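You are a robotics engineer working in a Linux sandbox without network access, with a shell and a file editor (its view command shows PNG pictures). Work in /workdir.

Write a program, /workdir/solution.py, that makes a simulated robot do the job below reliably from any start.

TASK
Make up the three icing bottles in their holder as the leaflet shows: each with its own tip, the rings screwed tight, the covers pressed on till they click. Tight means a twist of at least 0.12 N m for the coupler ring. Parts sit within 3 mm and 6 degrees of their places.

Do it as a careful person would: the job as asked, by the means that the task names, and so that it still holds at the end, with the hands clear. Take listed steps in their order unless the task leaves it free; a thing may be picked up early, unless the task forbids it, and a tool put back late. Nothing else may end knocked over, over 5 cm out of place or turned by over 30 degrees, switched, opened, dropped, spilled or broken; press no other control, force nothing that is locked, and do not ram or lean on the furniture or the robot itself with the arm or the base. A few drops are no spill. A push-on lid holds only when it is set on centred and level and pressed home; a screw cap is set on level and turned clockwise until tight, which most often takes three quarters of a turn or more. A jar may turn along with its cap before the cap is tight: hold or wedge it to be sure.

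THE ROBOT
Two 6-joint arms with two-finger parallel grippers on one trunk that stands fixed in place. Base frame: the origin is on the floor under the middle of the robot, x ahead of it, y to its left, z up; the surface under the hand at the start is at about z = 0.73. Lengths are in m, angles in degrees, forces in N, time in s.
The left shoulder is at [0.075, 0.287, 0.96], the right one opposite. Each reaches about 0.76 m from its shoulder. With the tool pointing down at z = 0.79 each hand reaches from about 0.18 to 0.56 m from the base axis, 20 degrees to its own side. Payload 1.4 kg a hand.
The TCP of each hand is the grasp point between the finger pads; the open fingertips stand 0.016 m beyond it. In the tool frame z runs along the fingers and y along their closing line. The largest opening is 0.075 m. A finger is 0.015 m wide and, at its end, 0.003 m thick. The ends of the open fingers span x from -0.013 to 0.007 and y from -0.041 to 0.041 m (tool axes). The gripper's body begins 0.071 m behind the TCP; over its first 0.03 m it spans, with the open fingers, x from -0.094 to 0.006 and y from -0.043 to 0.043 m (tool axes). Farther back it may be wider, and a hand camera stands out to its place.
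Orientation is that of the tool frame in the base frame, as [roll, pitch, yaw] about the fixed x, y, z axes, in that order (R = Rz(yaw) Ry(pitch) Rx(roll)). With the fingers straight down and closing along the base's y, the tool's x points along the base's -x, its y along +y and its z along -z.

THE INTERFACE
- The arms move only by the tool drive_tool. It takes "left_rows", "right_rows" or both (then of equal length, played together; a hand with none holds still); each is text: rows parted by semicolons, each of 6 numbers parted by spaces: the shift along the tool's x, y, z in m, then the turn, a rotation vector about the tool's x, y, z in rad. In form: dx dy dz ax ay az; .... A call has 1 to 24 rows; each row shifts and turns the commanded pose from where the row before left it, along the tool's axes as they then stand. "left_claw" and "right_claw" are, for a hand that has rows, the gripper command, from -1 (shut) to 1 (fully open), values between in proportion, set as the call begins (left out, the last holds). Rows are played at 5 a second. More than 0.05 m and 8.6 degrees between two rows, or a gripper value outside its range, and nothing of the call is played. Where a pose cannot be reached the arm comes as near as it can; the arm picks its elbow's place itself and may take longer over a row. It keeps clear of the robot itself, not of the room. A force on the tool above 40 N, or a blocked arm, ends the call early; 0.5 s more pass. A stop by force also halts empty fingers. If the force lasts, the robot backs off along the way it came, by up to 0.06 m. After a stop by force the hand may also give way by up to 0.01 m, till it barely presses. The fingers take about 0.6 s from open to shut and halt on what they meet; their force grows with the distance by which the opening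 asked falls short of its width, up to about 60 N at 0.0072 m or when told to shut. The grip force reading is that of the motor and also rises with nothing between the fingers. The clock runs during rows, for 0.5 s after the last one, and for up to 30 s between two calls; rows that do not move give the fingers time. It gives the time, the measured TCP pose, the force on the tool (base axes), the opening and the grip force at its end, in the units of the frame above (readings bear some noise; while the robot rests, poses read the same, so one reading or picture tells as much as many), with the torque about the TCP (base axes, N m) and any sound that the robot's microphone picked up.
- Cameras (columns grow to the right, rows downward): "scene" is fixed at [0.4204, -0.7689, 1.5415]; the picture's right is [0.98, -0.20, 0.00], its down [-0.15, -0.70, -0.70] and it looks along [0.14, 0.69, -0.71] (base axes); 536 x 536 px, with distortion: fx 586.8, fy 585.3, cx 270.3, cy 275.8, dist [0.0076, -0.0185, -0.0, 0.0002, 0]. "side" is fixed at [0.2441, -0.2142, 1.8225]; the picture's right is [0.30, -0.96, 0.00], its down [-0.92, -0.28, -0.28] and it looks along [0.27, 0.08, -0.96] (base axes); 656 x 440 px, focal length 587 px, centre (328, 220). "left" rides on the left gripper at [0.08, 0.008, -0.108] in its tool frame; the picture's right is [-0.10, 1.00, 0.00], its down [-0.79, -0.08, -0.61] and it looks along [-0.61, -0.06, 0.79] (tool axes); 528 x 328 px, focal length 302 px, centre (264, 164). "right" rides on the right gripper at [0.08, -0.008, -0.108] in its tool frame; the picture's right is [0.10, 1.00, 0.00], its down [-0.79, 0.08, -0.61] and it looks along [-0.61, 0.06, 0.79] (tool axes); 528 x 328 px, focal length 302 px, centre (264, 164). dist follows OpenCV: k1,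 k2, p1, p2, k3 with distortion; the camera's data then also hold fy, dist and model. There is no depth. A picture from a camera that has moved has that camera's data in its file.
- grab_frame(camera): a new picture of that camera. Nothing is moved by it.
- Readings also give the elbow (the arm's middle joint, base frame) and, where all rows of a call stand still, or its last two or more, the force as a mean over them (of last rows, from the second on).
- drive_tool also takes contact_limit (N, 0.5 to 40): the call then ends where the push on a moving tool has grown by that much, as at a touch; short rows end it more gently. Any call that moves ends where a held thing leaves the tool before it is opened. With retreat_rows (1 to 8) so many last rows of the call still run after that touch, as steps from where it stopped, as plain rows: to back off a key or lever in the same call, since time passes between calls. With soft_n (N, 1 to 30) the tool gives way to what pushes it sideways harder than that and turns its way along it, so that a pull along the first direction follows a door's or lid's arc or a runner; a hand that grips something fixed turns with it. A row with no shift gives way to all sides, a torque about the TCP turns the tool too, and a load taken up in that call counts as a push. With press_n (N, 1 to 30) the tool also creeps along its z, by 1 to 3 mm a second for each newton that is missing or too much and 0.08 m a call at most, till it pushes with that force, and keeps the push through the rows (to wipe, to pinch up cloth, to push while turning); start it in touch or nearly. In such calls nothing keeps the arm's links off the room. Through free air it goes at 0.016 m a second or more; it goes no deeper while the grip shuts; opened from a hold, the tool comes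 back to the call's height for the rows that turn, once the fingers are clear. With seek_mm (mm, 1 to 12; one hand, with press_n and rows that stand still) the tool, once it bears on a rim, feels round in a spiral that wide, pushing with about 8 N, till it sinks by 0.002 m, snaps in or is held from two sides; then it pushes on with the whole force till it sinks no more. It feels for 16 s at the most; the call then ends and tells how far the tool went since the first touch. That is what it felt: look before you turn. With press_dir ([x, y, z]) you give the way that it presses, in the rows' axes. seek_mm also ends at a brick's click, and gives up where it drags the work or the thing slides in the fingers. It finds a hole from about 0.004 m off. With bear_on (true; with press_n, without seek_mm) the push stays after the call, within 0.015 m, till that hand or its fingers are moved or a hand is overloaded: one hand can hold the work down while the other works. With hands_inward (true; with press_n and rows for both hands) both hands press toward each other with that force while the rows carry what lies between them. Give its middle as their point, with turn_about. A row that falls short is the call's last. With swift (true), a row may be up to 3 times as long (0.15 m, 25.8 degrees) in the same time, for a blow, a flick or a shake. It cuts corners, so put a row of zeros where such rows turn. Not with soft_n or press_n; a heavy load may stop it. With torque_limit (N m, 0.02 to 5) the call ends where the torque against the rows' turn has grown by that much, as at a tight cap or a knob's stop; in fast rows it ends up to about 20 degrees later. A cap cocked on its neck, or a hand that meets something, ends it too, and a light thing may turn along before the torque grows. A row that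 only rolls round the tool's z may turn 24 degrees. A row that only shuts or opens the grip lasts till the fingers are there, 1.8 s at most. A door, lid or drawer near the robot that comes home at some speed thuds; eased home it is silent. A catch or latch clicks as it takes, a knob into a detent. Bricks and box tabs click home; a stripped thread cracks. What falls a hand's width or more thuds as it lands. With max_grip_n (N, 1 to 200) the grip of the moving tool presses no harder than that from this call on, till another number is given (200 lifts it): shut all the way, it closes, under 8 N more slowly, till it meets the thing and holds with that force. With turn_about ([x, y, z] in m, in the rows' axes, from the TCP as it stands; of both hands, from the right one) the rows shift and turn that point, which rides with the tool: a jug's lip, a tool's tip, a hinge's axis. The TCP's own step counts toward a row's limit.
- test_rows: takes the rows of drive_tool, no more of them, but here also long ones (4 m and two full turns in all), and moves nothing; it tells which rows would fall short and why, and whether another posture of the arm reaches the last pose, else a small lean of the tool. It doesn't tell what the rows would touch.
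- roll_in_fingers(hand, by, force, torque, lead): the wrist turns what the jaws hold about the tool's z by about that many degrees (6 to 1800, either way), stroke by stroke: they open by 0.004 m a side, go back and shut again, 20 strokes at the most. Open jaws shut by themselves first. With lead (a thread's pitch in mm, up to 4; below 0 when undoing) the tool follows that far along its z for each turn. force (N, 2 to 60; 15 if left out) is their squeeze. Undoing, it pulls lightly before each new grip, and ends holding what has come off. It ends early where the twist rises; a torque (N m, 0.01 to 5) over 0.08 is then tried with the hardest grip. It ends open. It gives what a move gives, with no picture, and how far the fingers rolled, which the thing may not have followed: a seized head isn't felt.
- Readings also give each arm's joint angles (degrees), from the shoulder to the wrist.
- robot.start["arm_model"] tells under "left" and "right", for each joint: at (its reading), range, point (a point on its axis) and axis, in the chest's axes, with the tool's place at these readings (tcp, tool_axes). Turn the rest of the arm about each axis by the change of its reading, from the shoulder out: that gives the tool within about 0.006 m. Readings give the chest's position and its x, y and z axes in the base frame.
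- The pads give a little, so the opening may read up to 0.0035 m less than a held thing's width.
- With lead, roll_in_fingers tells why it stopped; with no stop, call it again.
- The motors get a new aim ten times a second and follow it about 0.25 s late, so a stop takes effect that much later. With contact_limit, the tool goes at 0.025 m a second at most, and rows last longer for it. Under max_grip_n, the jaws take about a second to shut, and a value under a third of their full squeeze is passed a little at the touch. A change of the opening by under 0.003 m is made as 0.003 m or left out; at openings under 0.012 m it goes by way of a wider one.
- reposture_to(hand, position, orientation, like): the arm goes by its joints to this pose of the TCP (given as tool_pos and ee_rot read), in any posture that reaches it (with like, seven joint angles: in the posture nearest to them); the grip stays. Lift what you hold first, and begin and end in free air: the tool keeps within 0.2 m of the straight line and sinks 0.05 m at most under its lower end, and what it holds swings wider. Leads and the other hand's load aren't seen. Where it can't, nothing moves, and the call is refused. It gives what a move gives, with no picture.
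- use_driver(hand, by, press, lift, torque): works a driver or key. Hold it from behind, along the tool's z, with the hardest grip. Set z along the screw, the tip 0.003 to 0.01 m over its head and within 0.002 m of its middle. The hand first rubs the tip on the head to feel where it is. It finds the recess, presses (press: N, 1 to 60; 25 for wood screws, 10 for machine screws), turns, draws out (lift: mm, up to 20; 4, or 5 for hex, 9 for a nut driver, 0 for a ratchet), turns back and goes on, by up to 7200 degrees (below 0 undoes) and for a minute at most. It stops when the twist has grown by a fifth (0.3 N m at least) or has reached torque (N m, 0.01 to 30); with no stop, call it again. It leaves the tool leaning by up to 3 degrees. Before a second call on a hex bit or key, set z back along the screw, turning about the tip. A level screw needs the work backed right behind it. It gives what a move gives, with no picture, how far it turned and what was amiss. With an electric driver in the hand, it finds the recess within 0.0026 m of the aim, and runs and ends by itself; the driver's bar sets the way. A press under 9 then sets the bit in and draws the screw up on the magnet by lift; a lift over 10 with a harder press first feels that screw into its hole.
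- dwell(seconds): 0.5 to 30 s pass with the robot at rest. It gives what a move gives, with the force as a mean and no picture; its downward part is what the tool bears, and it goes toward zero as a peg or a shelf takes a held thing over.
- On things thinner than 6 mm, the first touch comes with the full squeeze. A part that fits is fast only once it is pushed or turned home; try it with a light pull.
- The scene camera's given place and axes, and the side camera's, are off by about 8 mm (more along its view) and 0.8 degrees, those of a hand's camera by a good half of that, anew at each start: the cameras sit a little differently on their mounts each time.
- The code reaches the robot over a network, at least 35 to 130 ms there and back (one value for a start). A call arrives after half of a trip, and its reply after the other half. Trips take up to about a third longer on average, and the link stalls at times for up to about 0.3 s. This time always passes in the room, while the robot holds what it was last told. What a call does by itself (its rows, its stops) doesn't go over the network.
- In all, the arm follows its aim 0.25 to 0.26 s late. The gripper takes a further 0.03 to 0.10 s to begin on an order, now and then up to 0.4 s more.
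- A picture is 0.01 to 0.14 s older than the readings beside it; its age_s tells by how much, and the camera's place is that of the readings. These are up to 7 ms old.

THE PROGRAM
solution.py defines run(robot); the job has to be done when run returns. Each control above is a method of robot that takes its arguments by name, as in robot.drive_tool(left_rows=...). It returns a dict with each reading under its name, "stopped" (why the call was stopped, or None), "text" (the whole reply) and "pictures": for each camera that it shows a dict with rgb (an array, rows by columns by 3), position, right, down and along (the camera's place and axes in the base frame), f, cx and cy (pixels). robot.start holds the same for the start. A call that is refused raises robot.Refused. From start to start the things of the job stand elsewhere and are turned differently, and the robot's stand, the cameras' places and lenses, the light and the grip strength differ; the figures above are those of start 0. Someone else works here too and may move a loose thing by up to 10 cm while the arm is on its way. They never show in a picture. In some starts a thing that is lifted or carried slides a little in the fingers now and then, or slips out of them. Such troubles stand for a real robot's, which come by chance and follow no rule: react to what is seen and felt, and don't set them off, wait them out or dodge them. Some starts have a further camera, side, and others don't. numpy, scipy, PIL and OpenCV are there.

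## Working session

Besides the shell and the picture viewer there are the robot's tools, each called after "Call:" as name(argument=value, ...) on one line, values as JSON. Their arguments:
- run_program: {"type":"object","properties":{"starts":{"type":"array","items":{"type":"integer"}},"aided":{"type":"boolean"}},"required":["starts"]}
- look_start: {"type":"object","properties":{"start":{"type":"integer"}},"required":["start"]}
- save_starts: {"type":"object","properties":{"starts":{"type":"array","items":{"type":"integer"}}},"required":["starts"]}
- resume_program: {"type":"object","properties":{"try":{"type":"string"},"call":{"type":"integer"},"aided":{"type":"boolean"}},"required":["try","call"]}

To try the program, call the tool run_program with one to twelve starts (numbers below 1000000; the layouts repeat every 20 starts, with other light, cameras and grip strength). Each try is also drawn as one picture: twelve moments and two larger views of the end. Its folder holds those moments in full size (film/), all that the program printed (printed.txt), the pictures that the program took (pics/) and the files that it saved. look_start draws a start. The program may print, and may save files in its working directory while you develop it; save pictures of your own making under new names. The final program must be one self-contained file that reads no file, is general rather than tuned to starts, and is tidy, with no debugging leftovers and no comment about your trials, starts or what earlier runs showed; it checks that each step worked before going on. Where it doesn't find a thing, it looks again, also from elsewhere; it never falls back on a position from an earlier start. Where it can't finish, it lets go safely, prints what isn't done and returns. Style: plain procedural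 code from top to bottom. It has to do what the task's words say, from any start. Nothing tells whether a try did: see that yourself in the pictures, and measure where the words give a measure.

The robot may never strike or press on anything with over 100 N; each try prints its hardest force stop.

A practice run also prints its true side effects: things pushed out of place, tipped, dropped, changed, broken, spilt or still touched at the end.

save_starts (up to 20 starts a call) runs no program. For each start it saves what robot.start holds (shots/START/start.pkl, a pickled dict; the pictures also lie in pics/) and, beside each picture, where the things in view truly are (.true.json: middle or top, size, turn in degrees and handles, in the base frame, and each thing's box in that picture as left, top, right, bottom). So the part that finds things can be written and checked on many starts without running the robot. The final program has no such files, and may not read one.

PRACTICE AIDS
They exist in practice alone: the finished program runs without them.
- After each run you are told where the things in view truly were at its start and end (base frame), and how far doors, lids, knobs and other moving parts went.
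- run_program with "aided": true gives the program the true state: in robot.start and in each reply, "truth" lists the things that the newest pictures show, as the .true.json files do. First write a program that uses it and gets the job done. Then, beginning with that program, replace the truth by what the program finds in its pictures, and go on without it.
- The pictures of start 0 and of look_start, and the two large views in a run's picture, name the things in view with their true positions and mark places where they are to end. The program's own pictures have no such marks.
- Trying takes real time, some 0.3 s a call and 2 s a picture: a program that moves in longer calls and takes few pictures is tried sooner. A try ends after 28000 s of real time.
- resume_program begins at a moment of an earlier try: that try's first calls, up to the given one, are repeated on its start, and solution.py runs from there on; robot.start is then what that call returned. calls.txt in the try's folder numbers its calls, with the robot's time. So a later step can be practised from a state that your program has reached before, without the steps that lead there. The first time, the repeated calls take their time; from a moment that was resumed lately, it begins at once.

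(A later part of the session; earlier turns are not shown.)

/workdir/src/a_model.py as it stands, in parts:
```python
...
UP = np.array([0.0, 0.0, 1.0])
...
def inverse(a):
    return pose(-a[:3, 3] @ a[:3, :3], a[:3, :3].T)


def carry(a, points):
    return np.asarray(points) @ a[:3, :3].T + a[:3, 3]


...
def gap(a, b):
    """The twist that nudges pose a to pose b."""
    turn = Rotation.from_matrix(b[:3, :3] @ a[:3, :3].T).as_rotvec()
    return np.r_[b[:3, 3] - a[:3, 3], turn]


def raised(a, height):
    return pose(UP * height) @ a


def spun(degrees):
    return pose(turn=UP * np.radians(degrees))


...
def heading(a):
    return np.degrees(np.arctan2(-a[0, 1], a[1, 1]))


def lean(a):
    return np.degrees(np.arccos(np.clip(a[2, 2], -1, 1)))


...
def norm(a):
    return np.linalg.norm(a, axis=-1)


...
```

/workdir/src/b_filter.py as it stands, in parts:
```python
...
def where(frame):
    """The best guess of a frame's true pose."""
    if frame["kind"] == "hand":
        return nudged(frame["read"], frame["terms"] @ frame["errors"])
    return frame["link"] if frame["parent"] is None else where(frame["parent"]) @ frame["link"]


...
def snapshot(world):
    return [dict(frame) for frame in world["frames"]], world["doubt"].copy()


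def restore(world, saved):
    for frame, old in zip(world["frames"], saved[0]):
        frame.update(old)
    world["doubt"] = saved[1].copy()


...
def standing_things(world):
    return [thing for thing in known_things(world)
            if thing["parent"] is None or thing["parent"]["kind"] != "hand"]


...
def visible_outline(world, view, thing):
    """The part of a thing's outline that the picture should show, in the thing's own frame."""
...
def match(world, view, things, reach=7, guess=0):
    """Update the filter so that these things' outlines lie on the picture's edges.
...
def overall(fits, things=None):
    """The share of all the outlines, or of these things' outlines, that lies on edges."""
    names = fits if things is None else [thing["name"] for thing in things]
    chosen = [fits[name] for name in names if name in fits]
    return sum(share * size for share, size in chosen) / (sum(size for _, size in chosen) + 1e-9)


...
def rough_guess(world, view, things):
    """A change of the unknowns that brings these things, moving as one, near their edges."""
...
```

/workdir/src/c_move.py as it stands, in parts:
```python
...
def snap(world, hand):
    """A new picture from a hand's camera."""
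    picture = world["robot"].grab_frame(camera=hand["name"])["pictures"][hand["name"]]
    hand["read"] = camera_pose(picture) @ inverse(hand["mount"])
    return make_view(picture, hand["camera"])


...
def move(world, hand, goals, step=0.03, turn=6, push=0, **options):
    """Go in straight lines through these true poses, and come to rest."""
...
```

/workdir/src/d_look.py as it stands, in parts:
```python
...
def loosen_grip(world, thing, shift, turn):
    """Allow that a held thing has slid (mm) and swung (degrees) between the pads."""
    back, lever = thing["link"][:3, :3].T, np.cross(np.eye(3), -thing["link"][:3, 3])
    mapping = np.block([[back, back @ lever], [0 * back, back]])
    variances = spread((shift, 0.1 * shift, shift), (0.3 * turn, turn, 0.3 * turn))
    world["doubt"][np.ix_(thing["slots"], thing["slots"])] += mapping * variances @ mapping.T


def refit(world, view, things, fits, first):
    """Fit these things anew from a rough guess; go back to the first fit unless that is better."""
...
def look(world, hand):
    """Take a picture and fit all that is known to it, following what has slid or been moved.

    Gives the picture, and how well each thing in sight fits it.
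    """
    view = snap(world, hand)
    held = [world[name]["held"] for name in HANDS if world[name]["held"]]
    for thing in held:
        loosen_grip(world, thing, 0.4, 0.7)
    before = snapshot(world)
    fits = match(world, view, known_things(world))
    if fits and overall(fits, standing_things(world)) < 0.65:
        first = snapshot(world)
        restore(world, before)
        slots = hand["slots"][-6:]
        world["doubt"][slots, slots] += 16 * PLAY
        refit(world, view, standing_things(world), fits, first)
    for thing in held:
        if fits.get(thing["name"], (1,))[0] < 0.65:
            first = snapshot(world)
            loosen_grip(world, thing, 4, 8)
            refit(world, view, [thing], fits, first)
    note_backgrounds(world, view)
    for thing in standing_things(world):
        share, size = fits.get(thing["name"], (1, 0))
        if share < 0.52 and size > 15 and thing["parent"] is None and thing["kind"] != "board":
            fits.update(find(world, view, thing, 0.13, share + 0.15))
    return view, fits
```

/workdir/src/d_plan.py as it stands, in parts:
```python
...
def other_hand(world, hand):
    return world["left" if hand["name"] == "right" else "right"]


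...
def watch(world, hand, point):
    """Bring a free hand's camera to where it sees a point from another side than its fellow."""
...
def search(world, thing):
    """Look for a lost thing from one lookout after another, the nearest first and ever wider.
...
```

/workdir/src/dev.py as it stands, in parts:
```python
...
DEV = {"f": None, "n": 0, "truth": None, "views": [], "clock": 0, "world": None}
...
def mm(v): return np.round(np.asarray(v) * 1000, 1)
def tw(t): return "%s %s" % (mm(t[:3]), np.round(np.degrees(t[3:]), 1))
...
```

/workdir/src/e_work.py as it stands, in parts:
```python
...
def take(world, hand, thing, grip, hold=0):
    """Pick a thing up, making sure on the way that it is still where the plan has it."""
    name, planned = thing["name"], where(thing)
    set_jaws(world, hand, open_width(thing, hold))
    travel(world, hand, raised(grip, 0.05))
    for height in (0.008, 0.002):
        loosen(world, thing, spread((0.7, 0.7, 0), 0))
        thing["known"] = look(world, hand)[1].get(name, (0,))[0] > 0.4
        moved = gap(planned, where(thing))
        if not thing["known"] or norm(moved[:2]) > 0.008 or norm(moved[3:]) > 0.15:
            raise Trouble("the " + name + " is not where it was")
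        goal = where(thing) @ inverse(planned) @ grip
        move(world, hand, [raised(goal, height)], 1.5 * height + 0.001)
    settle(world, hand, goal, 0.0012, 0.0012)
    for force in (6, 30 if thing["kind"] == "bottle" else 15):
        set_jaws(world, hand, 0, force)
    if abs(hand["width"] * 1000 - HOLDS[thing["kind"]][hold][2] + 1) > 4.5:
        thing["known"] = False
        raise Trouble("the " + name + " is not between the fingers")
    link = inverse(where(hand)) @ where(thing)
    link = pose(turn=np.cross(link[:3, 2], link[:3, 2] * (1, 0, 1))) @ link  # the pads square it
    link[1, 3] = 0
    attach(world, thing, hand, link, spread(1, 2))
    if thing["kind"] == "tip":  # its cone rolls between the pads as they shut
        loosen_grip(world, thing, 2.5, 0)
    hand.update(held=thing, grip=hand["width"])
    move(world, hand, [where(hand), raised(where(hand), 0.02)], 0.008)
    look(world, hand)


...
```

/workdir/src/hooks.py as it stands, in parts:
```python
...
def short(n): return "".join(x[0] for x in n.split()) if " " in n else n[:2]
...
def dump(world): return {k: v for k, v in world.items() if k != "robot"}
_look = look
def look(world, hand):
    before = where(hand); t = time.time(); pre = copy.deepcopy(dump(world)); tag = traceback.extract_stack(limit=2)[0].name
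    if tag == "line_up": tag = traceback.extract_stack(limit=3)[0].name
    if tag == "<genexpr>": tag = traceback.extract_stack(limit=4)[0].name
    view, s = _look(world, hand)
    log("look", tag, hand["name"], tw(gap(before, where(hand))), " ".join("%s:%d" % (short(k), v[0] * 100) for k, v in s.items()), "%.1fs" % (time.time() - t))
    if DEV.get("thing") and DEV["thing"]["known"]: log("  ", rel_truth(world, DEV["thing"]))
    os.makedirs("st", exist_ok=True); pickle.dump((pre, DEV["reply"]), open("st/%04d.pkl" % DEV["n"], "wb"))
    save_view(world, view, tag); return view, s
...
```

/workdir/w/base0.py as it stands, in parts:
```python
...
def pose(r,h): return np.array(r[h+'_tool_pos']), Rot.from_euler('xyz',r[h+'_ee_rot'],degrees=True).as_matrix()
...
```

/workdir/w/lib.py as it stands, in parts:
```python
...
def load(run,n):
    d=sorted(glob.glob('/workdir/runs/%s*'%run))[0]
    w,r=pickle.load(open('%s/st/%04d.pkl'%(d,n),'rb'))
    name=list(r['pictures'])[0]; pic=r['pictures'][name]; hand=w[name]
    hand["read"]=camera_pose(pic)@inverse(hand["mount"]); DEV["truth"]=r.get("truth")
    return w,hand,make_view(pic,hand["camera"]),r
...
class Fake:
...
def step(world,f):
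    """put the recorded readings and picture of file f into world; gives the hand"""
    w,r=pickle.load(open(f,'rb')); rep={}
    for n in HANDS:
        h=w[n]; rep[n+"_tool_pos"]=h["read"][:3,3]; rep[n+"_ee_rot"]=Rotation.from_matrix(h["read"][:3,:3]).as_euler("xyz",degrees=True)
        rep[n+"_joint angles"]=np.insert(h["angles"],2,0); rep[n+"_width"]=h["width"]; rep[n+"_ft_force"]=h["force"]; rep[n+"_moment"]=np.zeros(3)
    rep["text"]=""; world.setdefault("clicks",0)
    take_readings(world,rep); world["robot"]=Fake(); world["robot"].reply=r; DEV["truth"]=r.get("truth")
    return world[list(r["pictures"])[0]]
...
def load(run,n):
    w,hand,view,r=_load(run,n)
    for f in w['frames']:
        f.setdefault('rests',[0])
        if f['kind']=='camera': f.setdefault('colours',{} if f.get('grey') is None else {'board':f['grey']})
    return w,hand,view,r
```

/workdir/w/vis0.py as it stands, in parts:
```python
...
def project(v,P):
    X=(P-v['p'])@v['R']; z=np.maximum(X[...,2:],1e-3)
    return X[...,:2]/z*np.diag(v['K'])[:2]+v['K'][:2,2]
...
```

```bash
cd /workdir && cat > w/t50.py <<'EOF'
exec(open('/workdir/w/lib.py').read())
def crop(w,view,thing,k=6,half=45,extra=None):
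    eye=where(view['camera']); c=project(view,eye,carry(where(thing),UP*0.02))
    x0,y0=int(c[0]-half),int(c[1]-half)
    M=np.float32([[k,0,-k*x0+(k-1)/2],[0,k,-k*y0+(k-1)/2]])
    im=cv2.warpAffine(view['image'].clip(0,255).astype(np.uint8),M,(2*half*k,2*half*k),flags=cv2.INTER_CUBIC)
    raw=im.copy()
    for u in project(view,eye,carry(where(thing),visible_outline(w,view,thing)[0])):
        cv2.circle(im,tuple(int(round(v)) for v in M@np.r_[u,1]),1,(255,0,0),-1)
    if extra is not None:
        old=thing['link']; thing['link']=inverse(where(thing['parent']))@extra if thing['parent'] else extra
        for u in project(view,eye,carry(where(thing),visible_outline(w,view,thing)[0])):
            cv2.circle(im,tuple(int(round(v)) for v in M@np.r_[u,1]),1,(0,255,0),-1)
        thing['link']=old
    return np.vstack([raw[::-1,::-1,::-1],im[::-1,::-1,::-1]])
def true_pose(w,thing,H=None):
    c=carry(where(thing),UP*0.021)
    T=[t for t in DEV['truth'] if 'piping' in t['name']]
    Hs=[t for t in DEV['truth'] if 'holder' in t['name']]
    H=pose((.532,.035,.738))
    t=min(T,key=lambda t:norm(np.array(t['centre'])-c))
    return where(w['holder'])@inverse(H)@pose(np.array(t['centre'])-UP*0.021)
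if __name__=='__main__':
    run=sys.argv[1]; ims=[]
    for n in map(int,sys.argv[2:]):
        w,hand,view,r=load(run,n); w['robot']=Fake(); w['robot'].reply=r
        view,fits=look(w,hand); t=w['silver tip']
        print(n,fits['silver tip'],tw(gap(where(t),true_pose(w,t))))
        ims.append(crop(w,view,t,k=4,half=50,extra=true_pose(w,t)))
    cv2.imwrite('/workdir/w/m.png',np.hstack(ims))
EOF
python3 w/t50.py 049_start422 239 247 253 254
```

```text
239 (np.float64(0.8092324768740126), 120) [0.3 0.2 0.2] [-0. -0. -0.]
247 (np.float64(0.7484526900109366), 94) [ 5.5 -4.8 -1.3] [-0.3 -1.   0.2]
253 (np.float64(0.8303363286846089), 93) [ 5.  -4.5 -1.1] [  0.3   0.1 -10. ]
254 (np.float64(0.5852711969901946), 28) [ 7.3 -6.1  3.3] [ -2.9  -3.6 -10. ]
```

View /workdir/w/m.png

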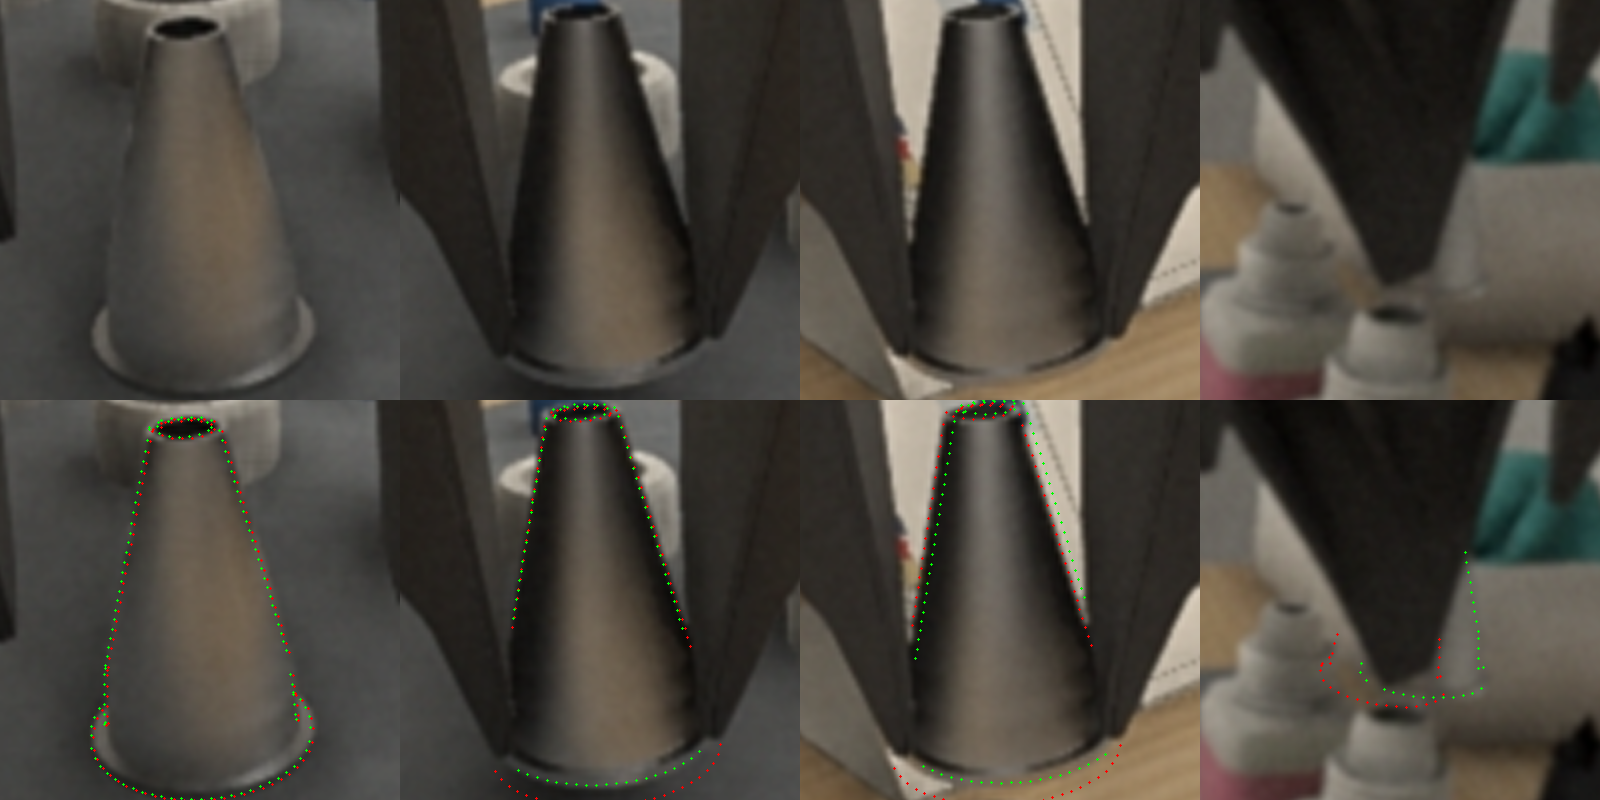

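```bash
cd /workdir && cat > w/t51.py <<'EOF'
exec(open('/workdir/w/t50.py').read().split("if __name__")[0])
import re
cases=[]
for d in sorted(glob.glob('/workdir/runs/049_*')):
    run=d.split('/')[-1]; prev=''
    for l in open(d+'/log.txt'):
        m=re.match(r'\[(\d+) \d+s\] (\w+) (\w+)?',l)
        if m and m[2]=='look' and m[3]=='take' and prev=='set_jaws': cases.append((run,int(m[1])))
        if m and m[2] in('look','set_jaws'): prev=m[2]
tips=[]
for run,n in cases:
    w,hand,view,r=load(run,n)
    t=hand['held']
    if t and t['kind']=='tip' and lean(where(t))<20: tips.append((run,n))
pickle.dump((cases,tips),open('/workdir/w/grips.pkl','wb'))
for run,n in tips:
    w,hand,view,r=load(run,n); t=hand['held']; w['robot']=Fake(); w['robot'].reply=r
    R=spun(-heading(where(hand)))[:3,:3]
    err=lambda: mm(R@gap(where(t),true_pose(w,t))[:3])
    e0=err(); s=snapshot(w)
    view,fits=look(w,hand); e1=err(); s1=fits[t['name']][0]
    first=snapshot(w); loosen_grip(w,t,4,2)
    again=match(w,view,[t],3,rough_guess(w,view,[t]))
    print(run[-3:],n,short(t['name']),hand['name'][0],'prior',e0,'look',e1,'%.2f'%s1,'refit',err(),'%.2f'%again[t['name']][0])
EOF
python3 w/t51.py
```

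```text
321 184 bt r prior [ 1.   0.9 -0.8] look [ 1.4  0.2 -1. ] 0.76 refit [ 1.5  0.2 -1.1] 0.76
321 230 st l prior [ 0.7 -1.1  0.3] look [ 0.6 -0.4 -0.4] 0.87 refit [-4.8 -0.4  0.4] 0.74
321 271 gt r prior [0.6 1.3 0.6] look [0.8 0.4 0.4] 0.74 refit [0.7 0.4 0.4] 0.75
414 180 bt r prior [0.6 0.9 0.6] look [0.1 0.2 0.4] 0.75 refit [-0.2  0.1  0.3] 0.75
415 207 bt r prior [-0.3  0.5  0.3] look [ 0.8  0.2 -0.2] 0.79 refit [ 1.5  0.2 -0.7] 0.79
415 261 st l prior [ 0.2 -0.9 -0. ] look [0.6 0.3 1.5] 0.82 refit [-1.5  0.5  1. ] 0.78
415 302 gt r prior [-1.4 -0.4  0.5] look [-0.9 -0.1  1.4] 0.66 refit [-5.4 -0.6  4. ] 0.52
415 407 gt l prior [ 0.6 -0.8 -0.4] look [ 1.5 -0.9 -0.9] 0.63 refit [-1.3 -0.2  1.9] 0.56
415 568 gt l prior [-0.3 -0.9  2.4] look [-0.6 -0.1  0.8] 0.69 refit [-1.1  0.6  8.3] 0.32
415 659 gt l prior [0.8 0.4 0.3] look [ 1.8  0.3 -0.7] 0.67 refit [-1.6  0.1  3.1] 0.70
416 177 bt r prior [0.8 0.  0.4] look [ 1.4  0.  -0.4] 0.76 refit [ 0.1 -0.1 -0.5] 0.71
416 224 st l prior [ 1.3 -0.3 -0.4] look [ 1.6 -0.3 -0.5] 0.87 refit [-0.5 -0.3 -0.7] 0.83
416 259 st l prior [ 3.4 -0.5 -1.1] look [ 2.5 -0.5 -1.9] 0.90 refit [ 0.2 -0.4 -1.9] 0.88
416 307 gt r prior [-0.3  1.1  0.1] look [-0.5  0.6  0.5] 0.72 refit [-0.5  0.6  0.5] 0.70
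416 332 gt r prior [0.3 0.3 0.2] look [ 1.2 -0.2 -0.5] 0.78 refit [-4.1  0.1  1.5] 0.78
416 378 bt r prior [-0.6  0.7  0.4] look [ 0.3  0.3 -0.7] 0.80 refit [ 1.1  0.3 -1.4] 0.77
416 467 bt r prior [-0.   0.9  0.4] look [ 1.3  0.3 -0.3] 0.81 refit [ 0.9  0.3 -1. ] 0.80
418 171 bt r prior [-0.1  0.5 -0.8] look [ 0.   0.2 -0.1] 0.73 refit [-0.4  0.2 -0. ] 0.75
419 197 bt r prior [ 1.  -0.9  0.1] look [ 1.2 -0.5 -0.6] 0.72 refit [ 0.1 -0.6 -0.9] 0.67
419 246 st l prior [ 2.  -0.1 -0.3] look [1.8 0.6 1.1] 0.92 refit [ 2.1  0.5 -0. ] 0.92
419 282 gt r prior [-2.2  0.   0.8] look [-0.1  0.7  0.4] 0.79 refit [-4.3  1.1  2. ] 0.69
420 183 bt r prior [ 0.5 -0.1 -0.6] look [ 1.2  0.1 -0.6] 0.76 refit [ 1.2  0.  -0.8] 0.78
420 222 st l prior [ 6.2  0.  -0.1] look [ 5.7  0.1 -0.5] 0.73 refit [ 2.6  0.2 -0.3] 0.89
420 326 st l prior [ 0.3 -0.4 -0.2] look [-0.9  0.1 -0.1] 0.86 refit [-1.2  0.2 -0.3] 0.85
420 362 gt r prior [ 0.4  0.5 -0.3] look [ 1.2 -0.  -0.3] 0.69 refit [-2.2  0.1  1.2] 0.63
421 179 bt r prior [-0.2 -0.5  0.3] look [ 0.1 -0.3 -0.4] 0.75 refit [ 0.3 -0.3 -0.9] 0.77
421 227 st l prior [-0.4 -0.2  0.2] look [ 0.6 -0.2  0.2] 0.88 refit [-1.7 -0.   0.3] 0.81
421 268 gt r prior [ 0.  -0.1  0.9] look [ 0.8  0.1 -0. ] 0.76 refit [-3.6  0.3  1.8] 0.72
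422 206 bt r prior [-1.1 -1.4  0.5] look [-0.4 -0.3  0.5] 0.76 refit [-0.2 -0.3  0.2] 0.75
422 247 st l prior [ 5.8  0.1 -0.3] look [ 7.3 -0.1 -1.3] 0.75 refit [ 2.7  0.2 -1.1] 0.90
422 361 st l prior [ 0.  -0.6 -0.4] look [-0.7 -0.3 -0.3] 0.82 refit [-1.  -0.4 -0.5] 0.84
422 406 gt r prior [ 1.1 -0.2  1.5] look [0.7 0.2 0.4] 0.69 refit [-0.1  0.   0.6] 0.69
423 265 bt r prior [0.3 1.  0.9] look [ 0.5  0.  -0.4] 0.78 refit [-0.1 -0.  -1. ] 0.72
423 310 st l prior [ 3.1 -0.6 -0.9] look [ 1.5 -0.4 -1.1] 0.87 refit [-1.7 -0.3 -0.8] 0.81
423 349 gt r prior [-2.   0.8  0.3] look [ 0.6  0.7 -0.4] 0.80 refit [-1.7  0.9  0.7] 0.70
423 770 gt r prior [-0.8  0.7  1.4] look [-0.8  0.4  1.3] 0.74 refit [-0.8  0.4  1.3] 0.76
423 861 gt r prior [-1.3 -0.1  0.8] look [-0.4  0.2  1.1] 0.70 refit [-0.1  0.2  1. ] 0.72
503 187 bt r prior [1.1 0.2 0.1] look [ 0.9 -0.1  0.4] 0.74 refit [ 0.4 -0.2  0.4] 0.75
503 297 bt r prior [ 0.7 -0.3 -0.2] look [ 1.  -0.4 -0.1] 0.70 refit [ 0.9 -0.4 -0.2] 0.72
503 337 st l prior [ 0.6 -2.9  2.5] look [-1.2 -1.1  2.5] 0.83 refit [-1.5 -1.2  2.7] 0.81
503 378 gt r prior [-0.3  0.3  0.1] look [ 0.1 -0.2  0. ] 0.75 refit [-4.1  0.1  1.8] 0.64
```

```bash
cd /workdir && cat > w/t52.py <<'EOF'
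exec(open('/workdir/w/t50.py').read().split("if __name__")[0])
import re
cases,tips=pickle.load(open('/workdir/w/grips.pkl','rb'))
for run,n in tips:
    w,hand,view,r=load(run,n); t=hand['held']
    R=spun(-heading(where(hand)))[:3,:3]
    e0=mm(R@gap(where(t),true_pose(w,t))[:3])
    L=[l for l in open('/workdir/runs/%s/log.txt'%run) if n-5<=int(re.match(r'\[(\d+)',l)[1])<n and re.search(r'\] (settle|set_jaws)',l)]
    P=[np.array(re.search(r' at \[([^\]]*)\]',l)[1].split(),float) for l in L]
    W=[re.search(r' w ([\d.]+) g (\S+)',l).groups() for l in L]
    ln=re.search(r'lean ([\d.]+)',L[0])[1]
    print(run[-3:],n,short(t['name']),hand['name'][0],'tilt %.0f'%(180-float(ln)),'prior',e0,'closing',np.round(R@(P[-1]-P[0]),1),'lift',np.round(R@(where(hand)[:3,3]*1000-P[-1]),1),W[1:], 'z %.1f'%P[0][2])
EOF
python3 w/t52.py
```

```text
321 184 bt r tilt 25 prior [ 1.   0.9 -0.8] closing [ 1.4 -0.  -0.3] lift [-2.2 -0.3 15. ] [('23.0', '6.9'), ('22.6', '14.2')] z 761.2
321 230 st l tilt 30 prior [ 0.7 -1.1  0.3] closing [ 1.4 -0.3  2.1] lift [-0.3  1.3 13.9] [('23.2', '6.9'), ('22.8', '14.7')] z 759.9
321 271 gt r tilt 45 prior [0.6 1.3 0.6] closing [-0.8  2.  -1.2] lift [-2.2 -0.5 14.7] [('23.2', '7.3'), ('22.6', '14.2')] z 758.9
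414 180 bt r tilt 25 prior [0.6 0.9 0.6] closing [-0.1 -0.4 -2.6] lift [-3.  -0.9 13.6] [('23.4', '4.5'), ('22.9', '12.8')] z 761.8
415 207 bt r tilt 20 prior [-0.3  0.5  0.3] closing [-0.5 -1.5 -2. ] lift [-1.4 -0.3 13.9] [('23.5', '4.6'), ('23.0', '15.2')] z 761.9
415 261 st l tilt 30 prior [ 0.2 -0.9 -0. ] closing [ 1.4 -0.7  4. ] lift [-3.1  0.9  9.3] [('23.1', '7.7'), ('22.8', '16.1')] z 759.5
415 302 gt r tilt 40 prior [-1.4 -0.4  0.5] closing [ 0.2  0.7 -0.4] lift [-0.1  1.  12.8] [('22.2', '9.7'), ('22.2', '9.5')] z 759.2
415 407 gt l tilt 20 prior [ 0.6 -0.8 -0.4] closing [ 0.3 -0.4  0. ] lift [-3.5  1.3 15.6] [('23.3', '7.5'), ('23.0', '16.4')] z 752.9
415 568 gt l tilt 18 prior [-0.3 -0.9  2.4] closing [-0.  -0.2  1.4] lift [-0.7  1.2 15. ] [('23.7', '4.7'), ('23.2', '14.7')] z 868.7
415 659 gt l tilt 20 prior [0.8 0.4 0.3] closing [ 2.1 -0.3  0.1] lift [-2.9 -1.6 17. ] [('22.3', '7.4'), ('22.1', '16.6')] z 753.0
416 177 bt r tilt 25 prior [0.8 0.  0.4] closing [-0.1  0.6 -1. ] lift [-2.1 -0.2 14.8] [('22.9', '7.6'), ('22.6', '16.2')] z 761.4
416 224 st l tilt 30 prior [ 1.3 -0.3 -0.4] closing [ 0.5 -1.7 -0.6] lift [-3.1  0.7 11.5] [('23.9', '4.0'), ('23.4', '14.7')] z 760.1
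416 259 st l tilt 25 prior [ 3.4 -0.5 -1.1] closing [-0.7  0.2 -2.7] lift [-3.5  0.3 12.4] [('22.4', '8.1'), ('22.2', '16.5')] z 761.7
416 307 gt r tilt 45 prior [-0.3  1.1  0.1] closing [-0.2  1.3 -0.6] lift [-0.4  0.3 14.3] [('23.6', '6.1'), ('23.2', '15.9')] z 758.8
416 332 gt r tilt 45 prior [0.3 0.3 0.2] closing [-0.2  0.1 -2. ] lift [-0.3 -0.2 12.2] [('23.4', '9.7'), ('23.4', '10.2')] z 758.5
416 378 bt r tilt 25 prior [-0.6  0.7  0.4] closing [ 0.5  0.7 -0.9] lift [-0.7 -0.3 13.3] [('23.0', '7.4'), ('22.7', '16.4')] z 869.8
416 467 bt r tilt 25 prior [-0.   0.9  0.4] closing [-0.6 -0.2 -2.3] lift [-0.7 -0.4 14.8] [('23.2', '7.7'), ('22.9', '16.5')] z 760.6
418 171 bt r tilt 25 prior [-0.1  0.5 -0.8] closing [-0.4 -0.3 -1.5] lift [-2.3 -0.2 16. ] [('23.2', '6.7'), ('23.0', '14.0')] z 761.8
419 197 bt r tilt 25 prior [ 1.  -0.9  0.1] closing [ 0.1 -1.1  0.1] lift [-2.9  1.4 13.1] [('22.5', '7.2'), ('22.1', '16.7')] z 759.9
419 246 st l tilt 30 prior [ 2.  -0.1 -0.3] closing [-0.5 -0.8 -1.6] lift [-3.5  1.7  9.6] [('23.5', '7.8'), ('23.1', '15.7')] z 759.4
419 282 gt r tilt 45 prior [-2.2  0.   0.8] closing [0.8 0.5 0.6] lift [-1.8  1.6 14.5] [('22.9', '7.7'), ('22.5', '16.4')] z 759.2
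420 183 bt r tilt 25 prior [ 0.5 -0.1 -0.6] closing [-0.1 -0.4 -1. ] lift [-3.  -0.3 13.8] [('23.5', '4.2'), ('22.8', '14.9')] z 760.3
420 222 st l tilt 35 prior [ 6.2  0.  -0.1] closing [ 0.2 -0.1 -2.7] lift [-3.3  0.4 12.4] [('22.6', '9.4'), ('22.6', '10.1')] z 759.6
420 326 st l tilt 25 prior [ 0.3 -0.4 -0.2] closing [ 0.3  0.2 -1.2] lift [-2.6  0.6 17.2] [('23.8', '3.9'), ('23.0', '14.8')] z 753.7
420 362 gt r tilt 45 prior [ 0.4  0.5 -0.3] closing [ 1.2 -0.2  0.3] lift [-1.1 -0.6 14.6] [('23.0', '8.1'), ('22.8', '16.5')] z 758.6
421 179 bt r tilt 25 prior [-0.2 -0.5  0.3] closing [-1.2 -0.2 -1.4] lift [-3.1  0.1 14. ] [('22.9', '7.4'), ('22.9', '14.5')] z 761.1
421 227 st l tilt 30 prior [-0.4 -0.2  0.2] closing [-0.5 -0.5 -1.6] lift [-4.1  0.5 11.1] [('23.7', '6.7'), ('23.7', '14.5')] z 760.5
421 268 gt r tilt 45 prior [ 0.  -0.1  0.9] closing [ 0.4 -0.6 -0.3] lift [-1.7  0.1 14.4] [('23.7', '3.7'), ('22.9', '12.9')] z 758.4
422 206 bt r tilt 25 prior [-1.1 -1.4  0.5] closing [-0.3 -0.8 -0.8] lift [-2.9  0.2 16.7] [('23.3', '7.0'), ('22.9', '15.9')] z 760.5
422 247 st l tilt 30 prior [ 5.8  0.1 -0.3] closing [-0.6  1.  -2.9] lift [-2.7 -0.2 11.6] [('23.3', '6.8'), ('22.9', '15.3')] z 761.5
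422 361 st l tilt 25 prior [ 0.  -0.6 -0.4] closing [ 0.7  0.3 -0.5] lift [-2.4 -0.4 16.5] [('22.2', '7.0'), ('22.2', '15.9')] z 754.0
422 406 gt r tilt 45 prior [ 1.1 -0.2  1.5] closing [ 1.4 -0.1  0.8] lift [-2.8  2.  15.8] [('22.2', '7.8'), ('21.8', '16.2')] z 759.0
423 265 bt r tilt 25 prior [0.3 1.  0.9] closing [-0.2 -0.   0.5] lift [-2.3 -0.5 13.3] [('22.2', '6.4'), ('22.2', '14.1')] z 760.3
423 310 st l tilt 30 prior [ 3.1 -0.6 -0.9] closing [-0.8 -0.1 -2. ] lift [-2.3  0.5 11.1] [('22.5', '5.9'), ('22.2', '14.6')] z 760.4
423 349 gt r tilt 45 prior [-2.   0.8  0.3] closing [-0.2 -0.3 -0.8] lift [-0.5 -1.  13.9] [('23.1', '6.2'), ('22.8', '15.0')] z 758.5
423 770 gt r tilt 45 prior [-0.8  0.7  1.4] closing [-1.2  0.2  0.1] lift [-1.2 -1.   9.2] [('22.5', '6.8'), ('22.2', '15.3')] z 867.2
423 861 gt r tilt 45 prior [-1.3 -0.1  0.8] closing [-1.1  0.8 -1.2] lift [-2.1 -0.5 14.3] [('22.8', '8.8'), ('22.5', '15.2')] z 758.4
503 187 bt r tilt 25 prior [1.1 0.2 0.1] closing [ 0.1  0.2 -1. ] lift [-2.5 -0.1 15.2] [('22.3', '7.2'), ('22.0', '14.1')] z 761.7
503 297 bt r tilt 25 prior [ 0.7 -0.3 -0.2] closing [-1.  -0.9 -0.7] lift [-2.   0.3 17.6] [('23.2', '10.5'), ('23.2', '10.1')] z 753.7
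503 337 st l tilt 30 prior [ 0.6 -2.9  2.5] closing [-0.3  0.2  0.8] lift [-3.1  2.6  9.9] [('23.5', '6.3'), ('23.2', '13.8')] z 761.0
503 378 gt r tilt 45 prior [-0.3  0.3  0.1] closing [ 0.3  0.  -0.6] lift [-1.7 -0.3 15.4] [('22.6', '4.4'), ('22.0', '14.1')] z 758.6
```

```bash
cd /workdir && sed -i 's/ rep\[n+"_ft_force"\]=h\["force"\];//' w/lib.py && python3 - <<'EOF'
import re
p='/workdir/src/d_look.py'; s=open(p).read()
s=s.replace('''def look(world, hand):
    """Take a picture and fit all that is known to it, following what has slid or been moved.

    Gives the picture, and how well each thing in sight fits it.
    """''','''def look(world, hand, enough=0.65):
    """Take a picture and fit all that is known to it, following what has slid or been moved.

    A held thing that fits less than enough is sought anew between the fingers.
    Gives the picture, and how well each thing in sight fits it.
    """''')
s=s.replace('''        if fits.get(thing["name"], (1,))[0] < 0.65:
            first = snapshot(world)''','''        if fits.get(thing["name"], (1,))[0] < enough:
            first = snapshot(world)''')
open(p,'w').write(s)
p='/workdir/src/e_work.py'; s=open(p).read()
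s=s.replace('''    move(world, hand, [where(hand), raised(where(hand), 0.02)], 0.008)
    look(world, hand)
''','''    move(world, hand, [where(hand), raised(where(hand), 0.02)], 0.008)
    look(world, hand, enough=1 if thing["kind"] == "tip" else 0.65)
''')
open(p,'w').write(s)
p='/workdir/src/hooks.py'; s=open(p).read()
s=s.replace("def look(world, hand):","def look(world, hand, enough=0.65):").replace("_look(world, hand)","_look(world, hand, enough)")
open(p,'w').write(s)
EOF
cat > w/t53.py <<'EOF'
exec(open('/workdir/w/t50.py').read().split("if __name__")[0])
import re,os
cases,tips=pickle.load(open('/workdir/w/grips.pkl','rb'))
sel=[c for c in tips if len(sys.argv)<2 or '%s:%d'%(c[0][-3:],c[1]) in sys.argv[1:]]
for run,n in sel:
    w,hand,view,r=load(run,n); t=hand['held']; w['robot']=Fake(); w['robot'].reply=r
    R=lambda: spun(-heading(where(hand)))[:3,:3]
    err=lambda: mm(R()@gap(where(t),true_pose(w,t))[:3])
    view,fits=look(w,hand,1); out=['%s %.2f'%(err(),fits[t['name']][0])]
    later=sorted(f for f in glob.glob('/workdir/runs/%s/st/*.pkl'%run) if int(f[-8:-4])>n)[:3]
    for f in later:
        h=step(w,f); view,fits=look(w,h)
        try: out.append('%s %s %.2f'%(h['name'][0],err(),fits.get(t['name'],(0,))[0]))
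        except Exception as e: out.append('-')
    print(run[-3:],n,short(t['name']),hand['name'][0],' | '.join(out),flush=True)
EOF
python3 w/t53.py 420:222 422:247 416:259 423:310 419:246
```

```text
416 259 st l [ 2.5 -0.5 -1.9] 0.90 | l [ 2.9 -0.3 -1.7] 0.89 | l [ 1.9 -0.4 -1.6] 0.89 | r [ 2.  -0.4 -1.4] 0.73
419 246 st l [1.8 0.6 1.1] 0.92 | l [ 0.7 -0.8  0.7] 0.86 | l [ 1.  -0.3  0.4] 0.84 | r [-0.1 -0.3  0.4] 0.75
420 222 st l [ 4.6  0.2 -0.5] 0.89 | l [ 4.2 -0.4 -0.1] 0.86 | l [ 4.7 -0.4 -0.1] 0.84 | r [ 8.2 -0.4  2.9] 0.54
422 247 st l [ 2.5  0.1 -1.6] 0.91 | l [ 0.9 -1.1 -0.5] 0.89 | l [ 0.8 -1.1 -0.7] 0.90 | r [ 1.1 -1.1 -0.8] 0.43
423 310 st l [ 1.5 -0.4 -1.1] 0.87 | l [ 0.9 -1.  -0.1] 0.79 | l [ 0.9 -1.  -0.1] 0.80 | r [ 1.1 -1.  -0.1] 0.66
```

```bash
cd /workdir && cat > w/t54.py <<'EOF'
exec(open('/workdir/w/t50.py').read().split("if __name__")[0])
run,n='049_start'+sys.argv[1],int(sys.argv[2])
w,hand,view,r=load(run,n); t=hand['held']; w['robot']=Fake(); w['robot'].reply=r
view,fits=look(w,hand,1); ims=[crop(w,view,t,k=4,half=50,extra=true_pose(w,t))]; print(tw(gap(where(t),true_pose(w,t))),lean(where(t)))
for f in sorted(f for f in glob.glob('/workdir/runs/%s/st/*.pkl'%run) if int(f[-8:-4])>n)[:3]:
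    h=step(w,f); view,fits=look(w,h); ims.append(crop(w,view,t,k=4,half=50,extra=true_pose(w,t))); print(tw(gap(where(t),true_pose(w,t))),lean(where(t)),fits[t['name']])
cv2.imwrite('/workdir/w/m.png',np.hstack(ims))
EOF
python3 w/t54.py 420 222
```

```text
[ 3.6 -2.8 -0.5] [-3.3 -3.4 -0.6] 4.693826430200877
[ 3.4 -2.5 -0.1] [ -3.6  -3.6 -10.5] 5.054995030841634 (np.float64(0.8556469803695882), 91)
[ 3.9 -2.7 -0.1] [ -4.   -4.2 -10.7] 5.764416716464023 (np.float64(0.844547573136196), 91)
[ 6.9 -4.4  2.9] [ -4.3  -5.4 -10.9] 6.8770270490834315 (np.float64(0.5368365852215002), 33)
```

View /workdir/w/m.png

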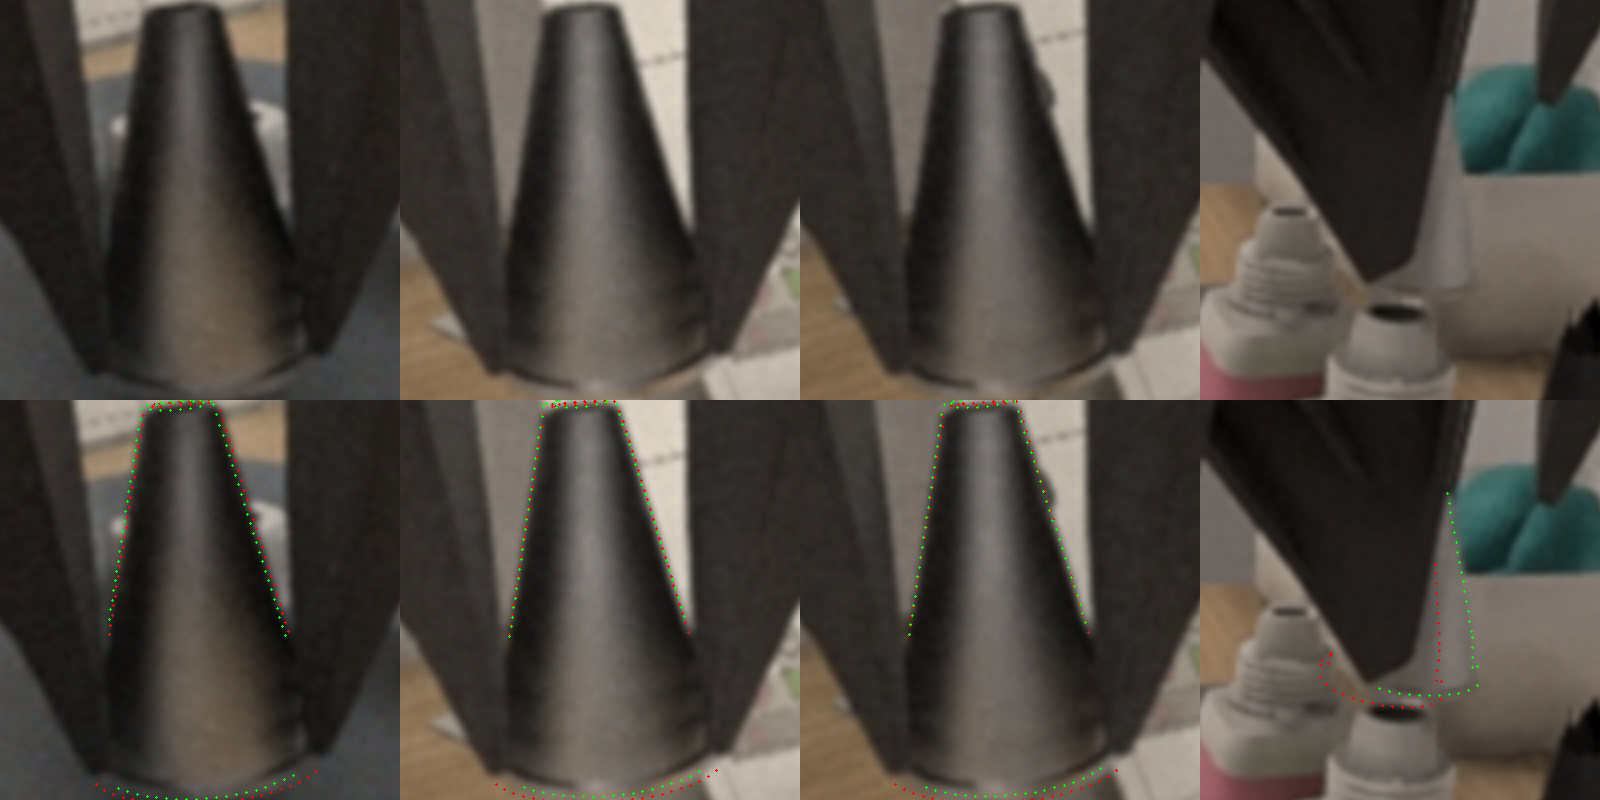

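```bash
cd /workdir && cat > w/t55.py <<'EOF'
exec(open('/workdir/w/t50.py').read().split("if __name__")[0])
import re,os
def true_centre(w,thing):
    word={"bottle":"icing bottle","tip":"piping","ring":"ring","cover":"cover"}[thing['kind']]
    h={"bottle":.0555,"tip":.021,"ring":.008,"cover":.01}[thing['kind']]
    c=carry(where(thing),UP*h); M=where(w['holder'])@inverse(pose((.532,.035,.738)))
    T=[t for t in DEV['truth'] if word in t['name']]
    if not T: return None,None
    t=min(T,key=lambda t:norm(carry(M,np.array(t['centre']))-c))
    return carry(M,np.array(t['centre']))-c,t['tilt']
if __name__=='__main__':
    out=[]
    for d in sorted(glob.glob('/workdir/runs/049_*')):
        run=d.split('/')[-1]; k=-9
        for l in open(d+'/log.txt'):
            m=re.match(r'\[(\d+) \d+s\] (\w+) (\w+)?',l)
            if m and m[2]=='watch': k=0
            if m and m[2]=='look':
                k+=1
                if m[3]!='put': k=0 if m[3]=='check_seated' and k>0 else -9
                if k==2:
                    w,hand,view,r=load(run,int(m[1])); t=other_hand(w,hand)['held']
                    if t and t['kind']!='bottle':
                        e,tilt=true_centre(w,t)
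                        if e is not None and norm(e)<0.01: out.append((run,int(m[1]),t['name']))
    pickle.dump(out,open('/workdir/w/watch.pkl','wb')); print(len(out))
    from collections import Counter; print(Counter(n.split()[0] for _,_,n in out))
EOF
python3 w/t55.py; cat > w/t56.py <<'EOF'
exec(open('/workdir/w/t55.py').read().split("if __name__")[0])
import time
def base(w,hand):
    view=snap(w,hand); t=other_hand(w,hand)['held']
    match(w,view,standing_things(w)); return view,t
def v0(w,view,t):
    fits=match(w,view,[t])
    if fits.get(t['name'],(1,))[0]<0.65:
        first=snapshot(w); loosen_grip(w,t,4,8); refit(w,view,[t],fits,first)
    return fits
def starts(w,view,t,offs=(-.006,-.003,.003,.006),margin=0.06,enough=1,wide=(1.5,1)):
    before=snapshot(w); fits=match(w,view,[t]); best,chosen=overall(fits)+margin,snapshot(w)
    if overall(fits)>=enough: return fits
    for a in offs:
        restore(w,before); H=where(t['parent'])
        t['link']=inverse(H)@pose(carry(spun(heading(H)),(a,0,0)))@where(t); loosen_grip(w,t,*wide)
        again=match(w,view,[t],3)
        if overall(again)>best: best,chosen,fits=overall(again),snapshot(w),again
    restore(w,chosen); return fits
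V={'v0':v0,'v1':starts}
if __name__=='__main__':
  for run,n,name in pickle.load(open('/workdir/w/watch.pkl','rb')):
    if sys.argv[1] not in name: continue
    w,hand,view,r=load(run,n); w['robot']=Fake(); w['robot'].reply=r
    view,t=base(w,hand); H=where(t['parent']); R=spun(-heading(H))[:3,:3]
    e,tilt=true_centre(w,t); e=R@e; s=snapshot(w); line='%s %d %s e %.1f '%(run[-3:],n,short(name),e[0]*1000)
    for vn in sys.argv[2:]:
        line+=' | '+vn
        for d in (-.005,-.0025,0,.003,.006):
            restore(w,s); t['link']=inverse(H)@pose(R.T@(e[0]-d,0,0))@where(t); loosen_grip(w,t,.4,.7)
            fits=V[vn](w,view,t); sh,sz=fits.get(name,(0,0))
            line+=' %4.1f/%d:%d'%((R@true_centre(w,t)[0])[0]*1000,sh*100,sz)
    print(line,flush=True)
EOF
python3 w/t56.py tip v0 v1
```

```text
79
Counter({'ring': 26, 'cover': 21, 'silver': 11, 'gold': 11, 'black': 10})Traceback (most recent call last):
  File "/workdir/w/t56.py", line 1, in <module>
    exec(open('/workdir/w/t55.py').read().split("if __name__")[0])
    ~~~~^^^^^^^^^^^^^^^^^^^^^^^^^^^^^^^^^^^^^^^^^^^^^^^^^^^^^^^^^^
  File "<string>", line 1
    exec(open('/workdir/w/t50.py').read().split("
                                                ^
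SyntaxError: unterminated string literal (detected at line 1)
```

```bash
cd /workdir && python3 - <<'EOF'
a=open('w/t50.py').read().split("if __name__")[0]
b=open('w/t55.py').read().split("\n",1)[1].split("if __name__")[0]
open('w/lib2.py','w').write(a+b)
s=open('w/t56.py').read().split("\n",1)[1]
open('w/t56.py','w').write("exec(open('/workdir/w/lib2.py').read())\n"+s)
EOF
python3 w/t56.py tip v0 v1
```

```text
321 190 bt e 0.7  | v0 -0.5/92:30 -0.4/92:30 -0.5/92:30 -0.2/92:30 -0.0/92:30 | v1 -0.3/92:30 -0.3/92:30 -0.5/92:30 -0.4/92:30 -0.4/92:30
321 236 st e 1.7  | v0 -0.8/63:31 -0.5/64:30 -0.5/67:31 -0.0/67:31  3.6/52:31 | v1  0.7/63:29  0.6/62:29  0.3/59:30  0.5/61:29  0.5/62:29
321 278 gt e 1.0  | v0 -0.3/85:34 -0.6/82:35 -0.2/87:34 -0.1/85:34 -0.1/85:34 | v1 -0.3/86:34 -0.6/82:35 -0.2/87:34 -0.4/86:34 -0.1/86:34
415 213 bt e 0.3  | v0 -0.7/90:28 -0.6/91:28 -0.5/92:27 -0.2/90:27  0.1/89:28 | v1 -0.2/90:27 -0.3/90:27 -0.5/92:27 -0.4/91:27 -0.4/91:27
415 267 st e 1.0  | v0 -5.1/40:34 -3.1/41:32  0.3/70:30  0.2/72:31  0.5/69:29 | v1  0.5/70:30  0.4/70:30  0.3/70:30  0.4/70:30  0.4/70:30
415 413 gt e 0.9  | v0  0.1/84:28  0.2/85:27  0.2/80:29  0.4/82:29  0.7/82:28 | v1  0.2/84:27  0.5/82:29  0.2/80:29  0.4/82:29  0.7/82:28
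415 666 gt e 0.4  | v0 -1.2/77:29 -0.8/78:29 -0.7/75:29 -0.3/76:29 -0.1/76:29 | v1 -0.8/77:29 -0.6/76:29 -0.7/75:29 -0.6/76:29 -0.6/78:29
416 183 bt e 1.6  | v0 -0.4/96:29 -0.3/96:29 -0.1/96:29 -0.0/96:29  0.1/96:29 | v1 -0.2/72:28 -0.1/96:29  0.1/62:28 -0.2/96:29 -0.2/96:29
416 265 st e 2.0  | v0 -0.8/81:28 -0.7/80:28  0.2/80:24  2.4/81:24  0.6/83:26 | v1  0.3/79:24  2.6/82:24  0.2/80:24  2.4/81:24  2.5/81:24
416 339 gt e 0.8  | v0 -0.9/83:40 -0.9/84:39 -0.7/85:39 -0.8/85:40 -0.7/85:40 | v1 -0.8/85:40 -0.9/84:39 -0.7/85:39 -0.7/85:39 -0.7/86:39
416 473 bt e 1.2  | v0 -0.5/94:28 -0.4/96:26  0.1/68:25 -0.1/96:26  0.1/96:26 | v1  0.0/96:26 -0.0/95:26  0.1/68:25 -0.1/96:26 -0.0/96:26
419 203 bt e 1.0  | v0 -0.6/93:27 -0.5/93:27 -0.4/84:26 -0.2/94:27 -0.0/93:27 | v1  0.1/92:27  0.0/92:27  0.2/92:27 -0.1/92:27  0.3/92:27
419 252 st e 0.8  | v0 -1.0/71:29 -0.9/71:29 -0.1/74:27 -0.7/71:28 -0.4/72:28 | v1 -0.1/72:26 -0.2/72:27 -0.1/74:27 -0.2/72:27 -0.2/72:27
419 289 gt e 0.2  | v0 -2.7/67:43 -1.5/67:36 -0.6/70:33 -0.1/75:32  0.4/74:31 | v1 -0.0/74:32 -0.1/75:32 -0.6/70:33 -0.4/73:33  0.4/75:30
420 189 bt e 0.1  | v0 -0.9/93:27 -0.8/93:27 -0.5/92:28 -0.4/94:28 -0.3/91:28 | v1 -0.3/93:27 -0.4/93:27 -0.5/92:28 -0.4/94:28 -0.4/94:28
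420 229 st e 5.6  | v0 -5.2/33:43 -2.7/34:37 -0.4/62:32  6.1/54:31  7.1/53:31 | v1 -0.6/66:34 -0.4/63:32 -0.4/62:32 -0.4/64:33 -0.4/64:33
420 332 st e -0.3  | v0 -0.1/78:30  0.1/79:30  0.1/74:30  0.4/80:30  0.5/79:29 | v1  0.5/80:30  0.4/80:30  0.1/74:30  0.4/79:30  0.4/80:30
420 369 gt e -0.1  | v0 -1.1/79:38 -1.3/73:36 -0.5/73:34 -0.9/78:36 -0.7/76:35 | v1 -0.9/79:36 -1.3/73:36 -0.5/73:34 -0.7/77:35 -0.7/77:35
421 185 bt e 1.0  | v0 -0.5/95:27 -0.4/93:28 -0.0/87:27 -0.1/94:28  0.0/94:28 | v1  0.3/90:27  0.2/91:27 -0.0/87:27  0.2/91:28  0.4/93:28
421 233 st e 0.4  | v0 -1.2/72:29 -0.9/70:29 -0.1/67:28  0.6/68:28  0.7/68:29 | v1 -0.7/69:29 -0.1/69:28 -0.1/67:28 -0.2/68:28 -0.2/68:28
421 275 gt e 1.6  | v0 -0.4/84:39 -0.4/83:39 -0.2/81:38 -0.2/82:40 -0.1/82:38 | v1 -0.3/83:38 -0.1/82:39 -0.2/81:38 -0.1/82:39 -0.1/82:39
422 212 bt e -1.3  | v0 -0.8/96:27 -1.2/76:28 -0.1/94:28 -0.4/95:27 -0.2/94:27 | v1 -0.1/94:28 -0.2/94:27 -0.1/94:28 -0.2/94:27 -0.2/94:27
422 254 st e 6.6  | v0 -5.6/30:34 -1.8/38:27 -0.5/40:26  2.6/44:26  7.7/59:27 | v1  1.3/46:25  1.2/45:25 -0.5/40:26  2.6/44:26  2.5/45:26
422 368 st e -1.0  | v0 -4.8/30:29 -0.1/57:28  0.2/55:29  0.6/55:29  5.6/34:29 | v1  0.5/54:28  0.3/54:28  0.2/55:29  0.2/55:29  0.2/55:29
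422 413 gt e 0.6  | v0 -0.8/85:33 -0.7/86:31 -0.4/84:30 -0.4/82:31 -0.1/82:30 | v1 -0.6/86:31 -0.3/82:31 -0.4/84:30 -0.3/83:31 -0.3/83:31
423 271 bt e 1.3  | v0 -0.5/87:30 -0.4/87:30 -0.6/77:30  1.1/74:30  0.3/88:30 | v1  0.1/88:30 -0.1/85:30 -0.6/77:30 -0.2/85:30 -0.2/85:30
423 317 st e 0.9  | v0 -2.1/57:34 -1.0/73:27 -0.4/79:29  0.4/82:26  6.2/34:25 | v1 -0.6/81:29 -1.0/73:27 -0.4/79:29 -0.7/79:27 -0.4/78:29
423 356 gt e 0.5  | v0 -0.6/72:38 -0.6/72:38 -0.0/67:35  0.4/67:34 -0.1/67:36 | v1 -0.2/71:36  0.0/67:36 -0.0/67:35  0.4/67:34 -0.0/66:36
423 868 gt e -1.8  | v0 -1.0/74:42 -0.9/75:41 -0.6/73:42 -0.8/75:42 -0.7/74:42 | v1 -0.9/75:42 -0.9/75:41 -0.6/73:42 -0.7/75:42 -0.7/73:42
503 304 bt e -0.1  | v0 -0.2/90:32 -0.2/91:32  0.1/93:31  0.1/91:31  0.3/91:31 | v1  0.0/93:32  0.2/93:31  0.1/93:31  0.2/93:31  0.2/93:31
503 343 st e -6.5  | v0 -2.4/53:27 -1.6/62:27 -2.5/49:30 -0.6/68:27 -0.1/65:29 | v1  1.7/45:25  1.5/46:25 -3.0/41:27  1.3/45:25  1.3/45:25
503 385 gt e -0.1  | v0 -0.9/83:43 -0.9/83:42 -0.7/85:40 -0.8/84:41 -0.7/84:41 | v1 -0.7/85:40 -0.9/83:42 -0.7/85:40 -0.8/85:40 -0.8/85:40
```

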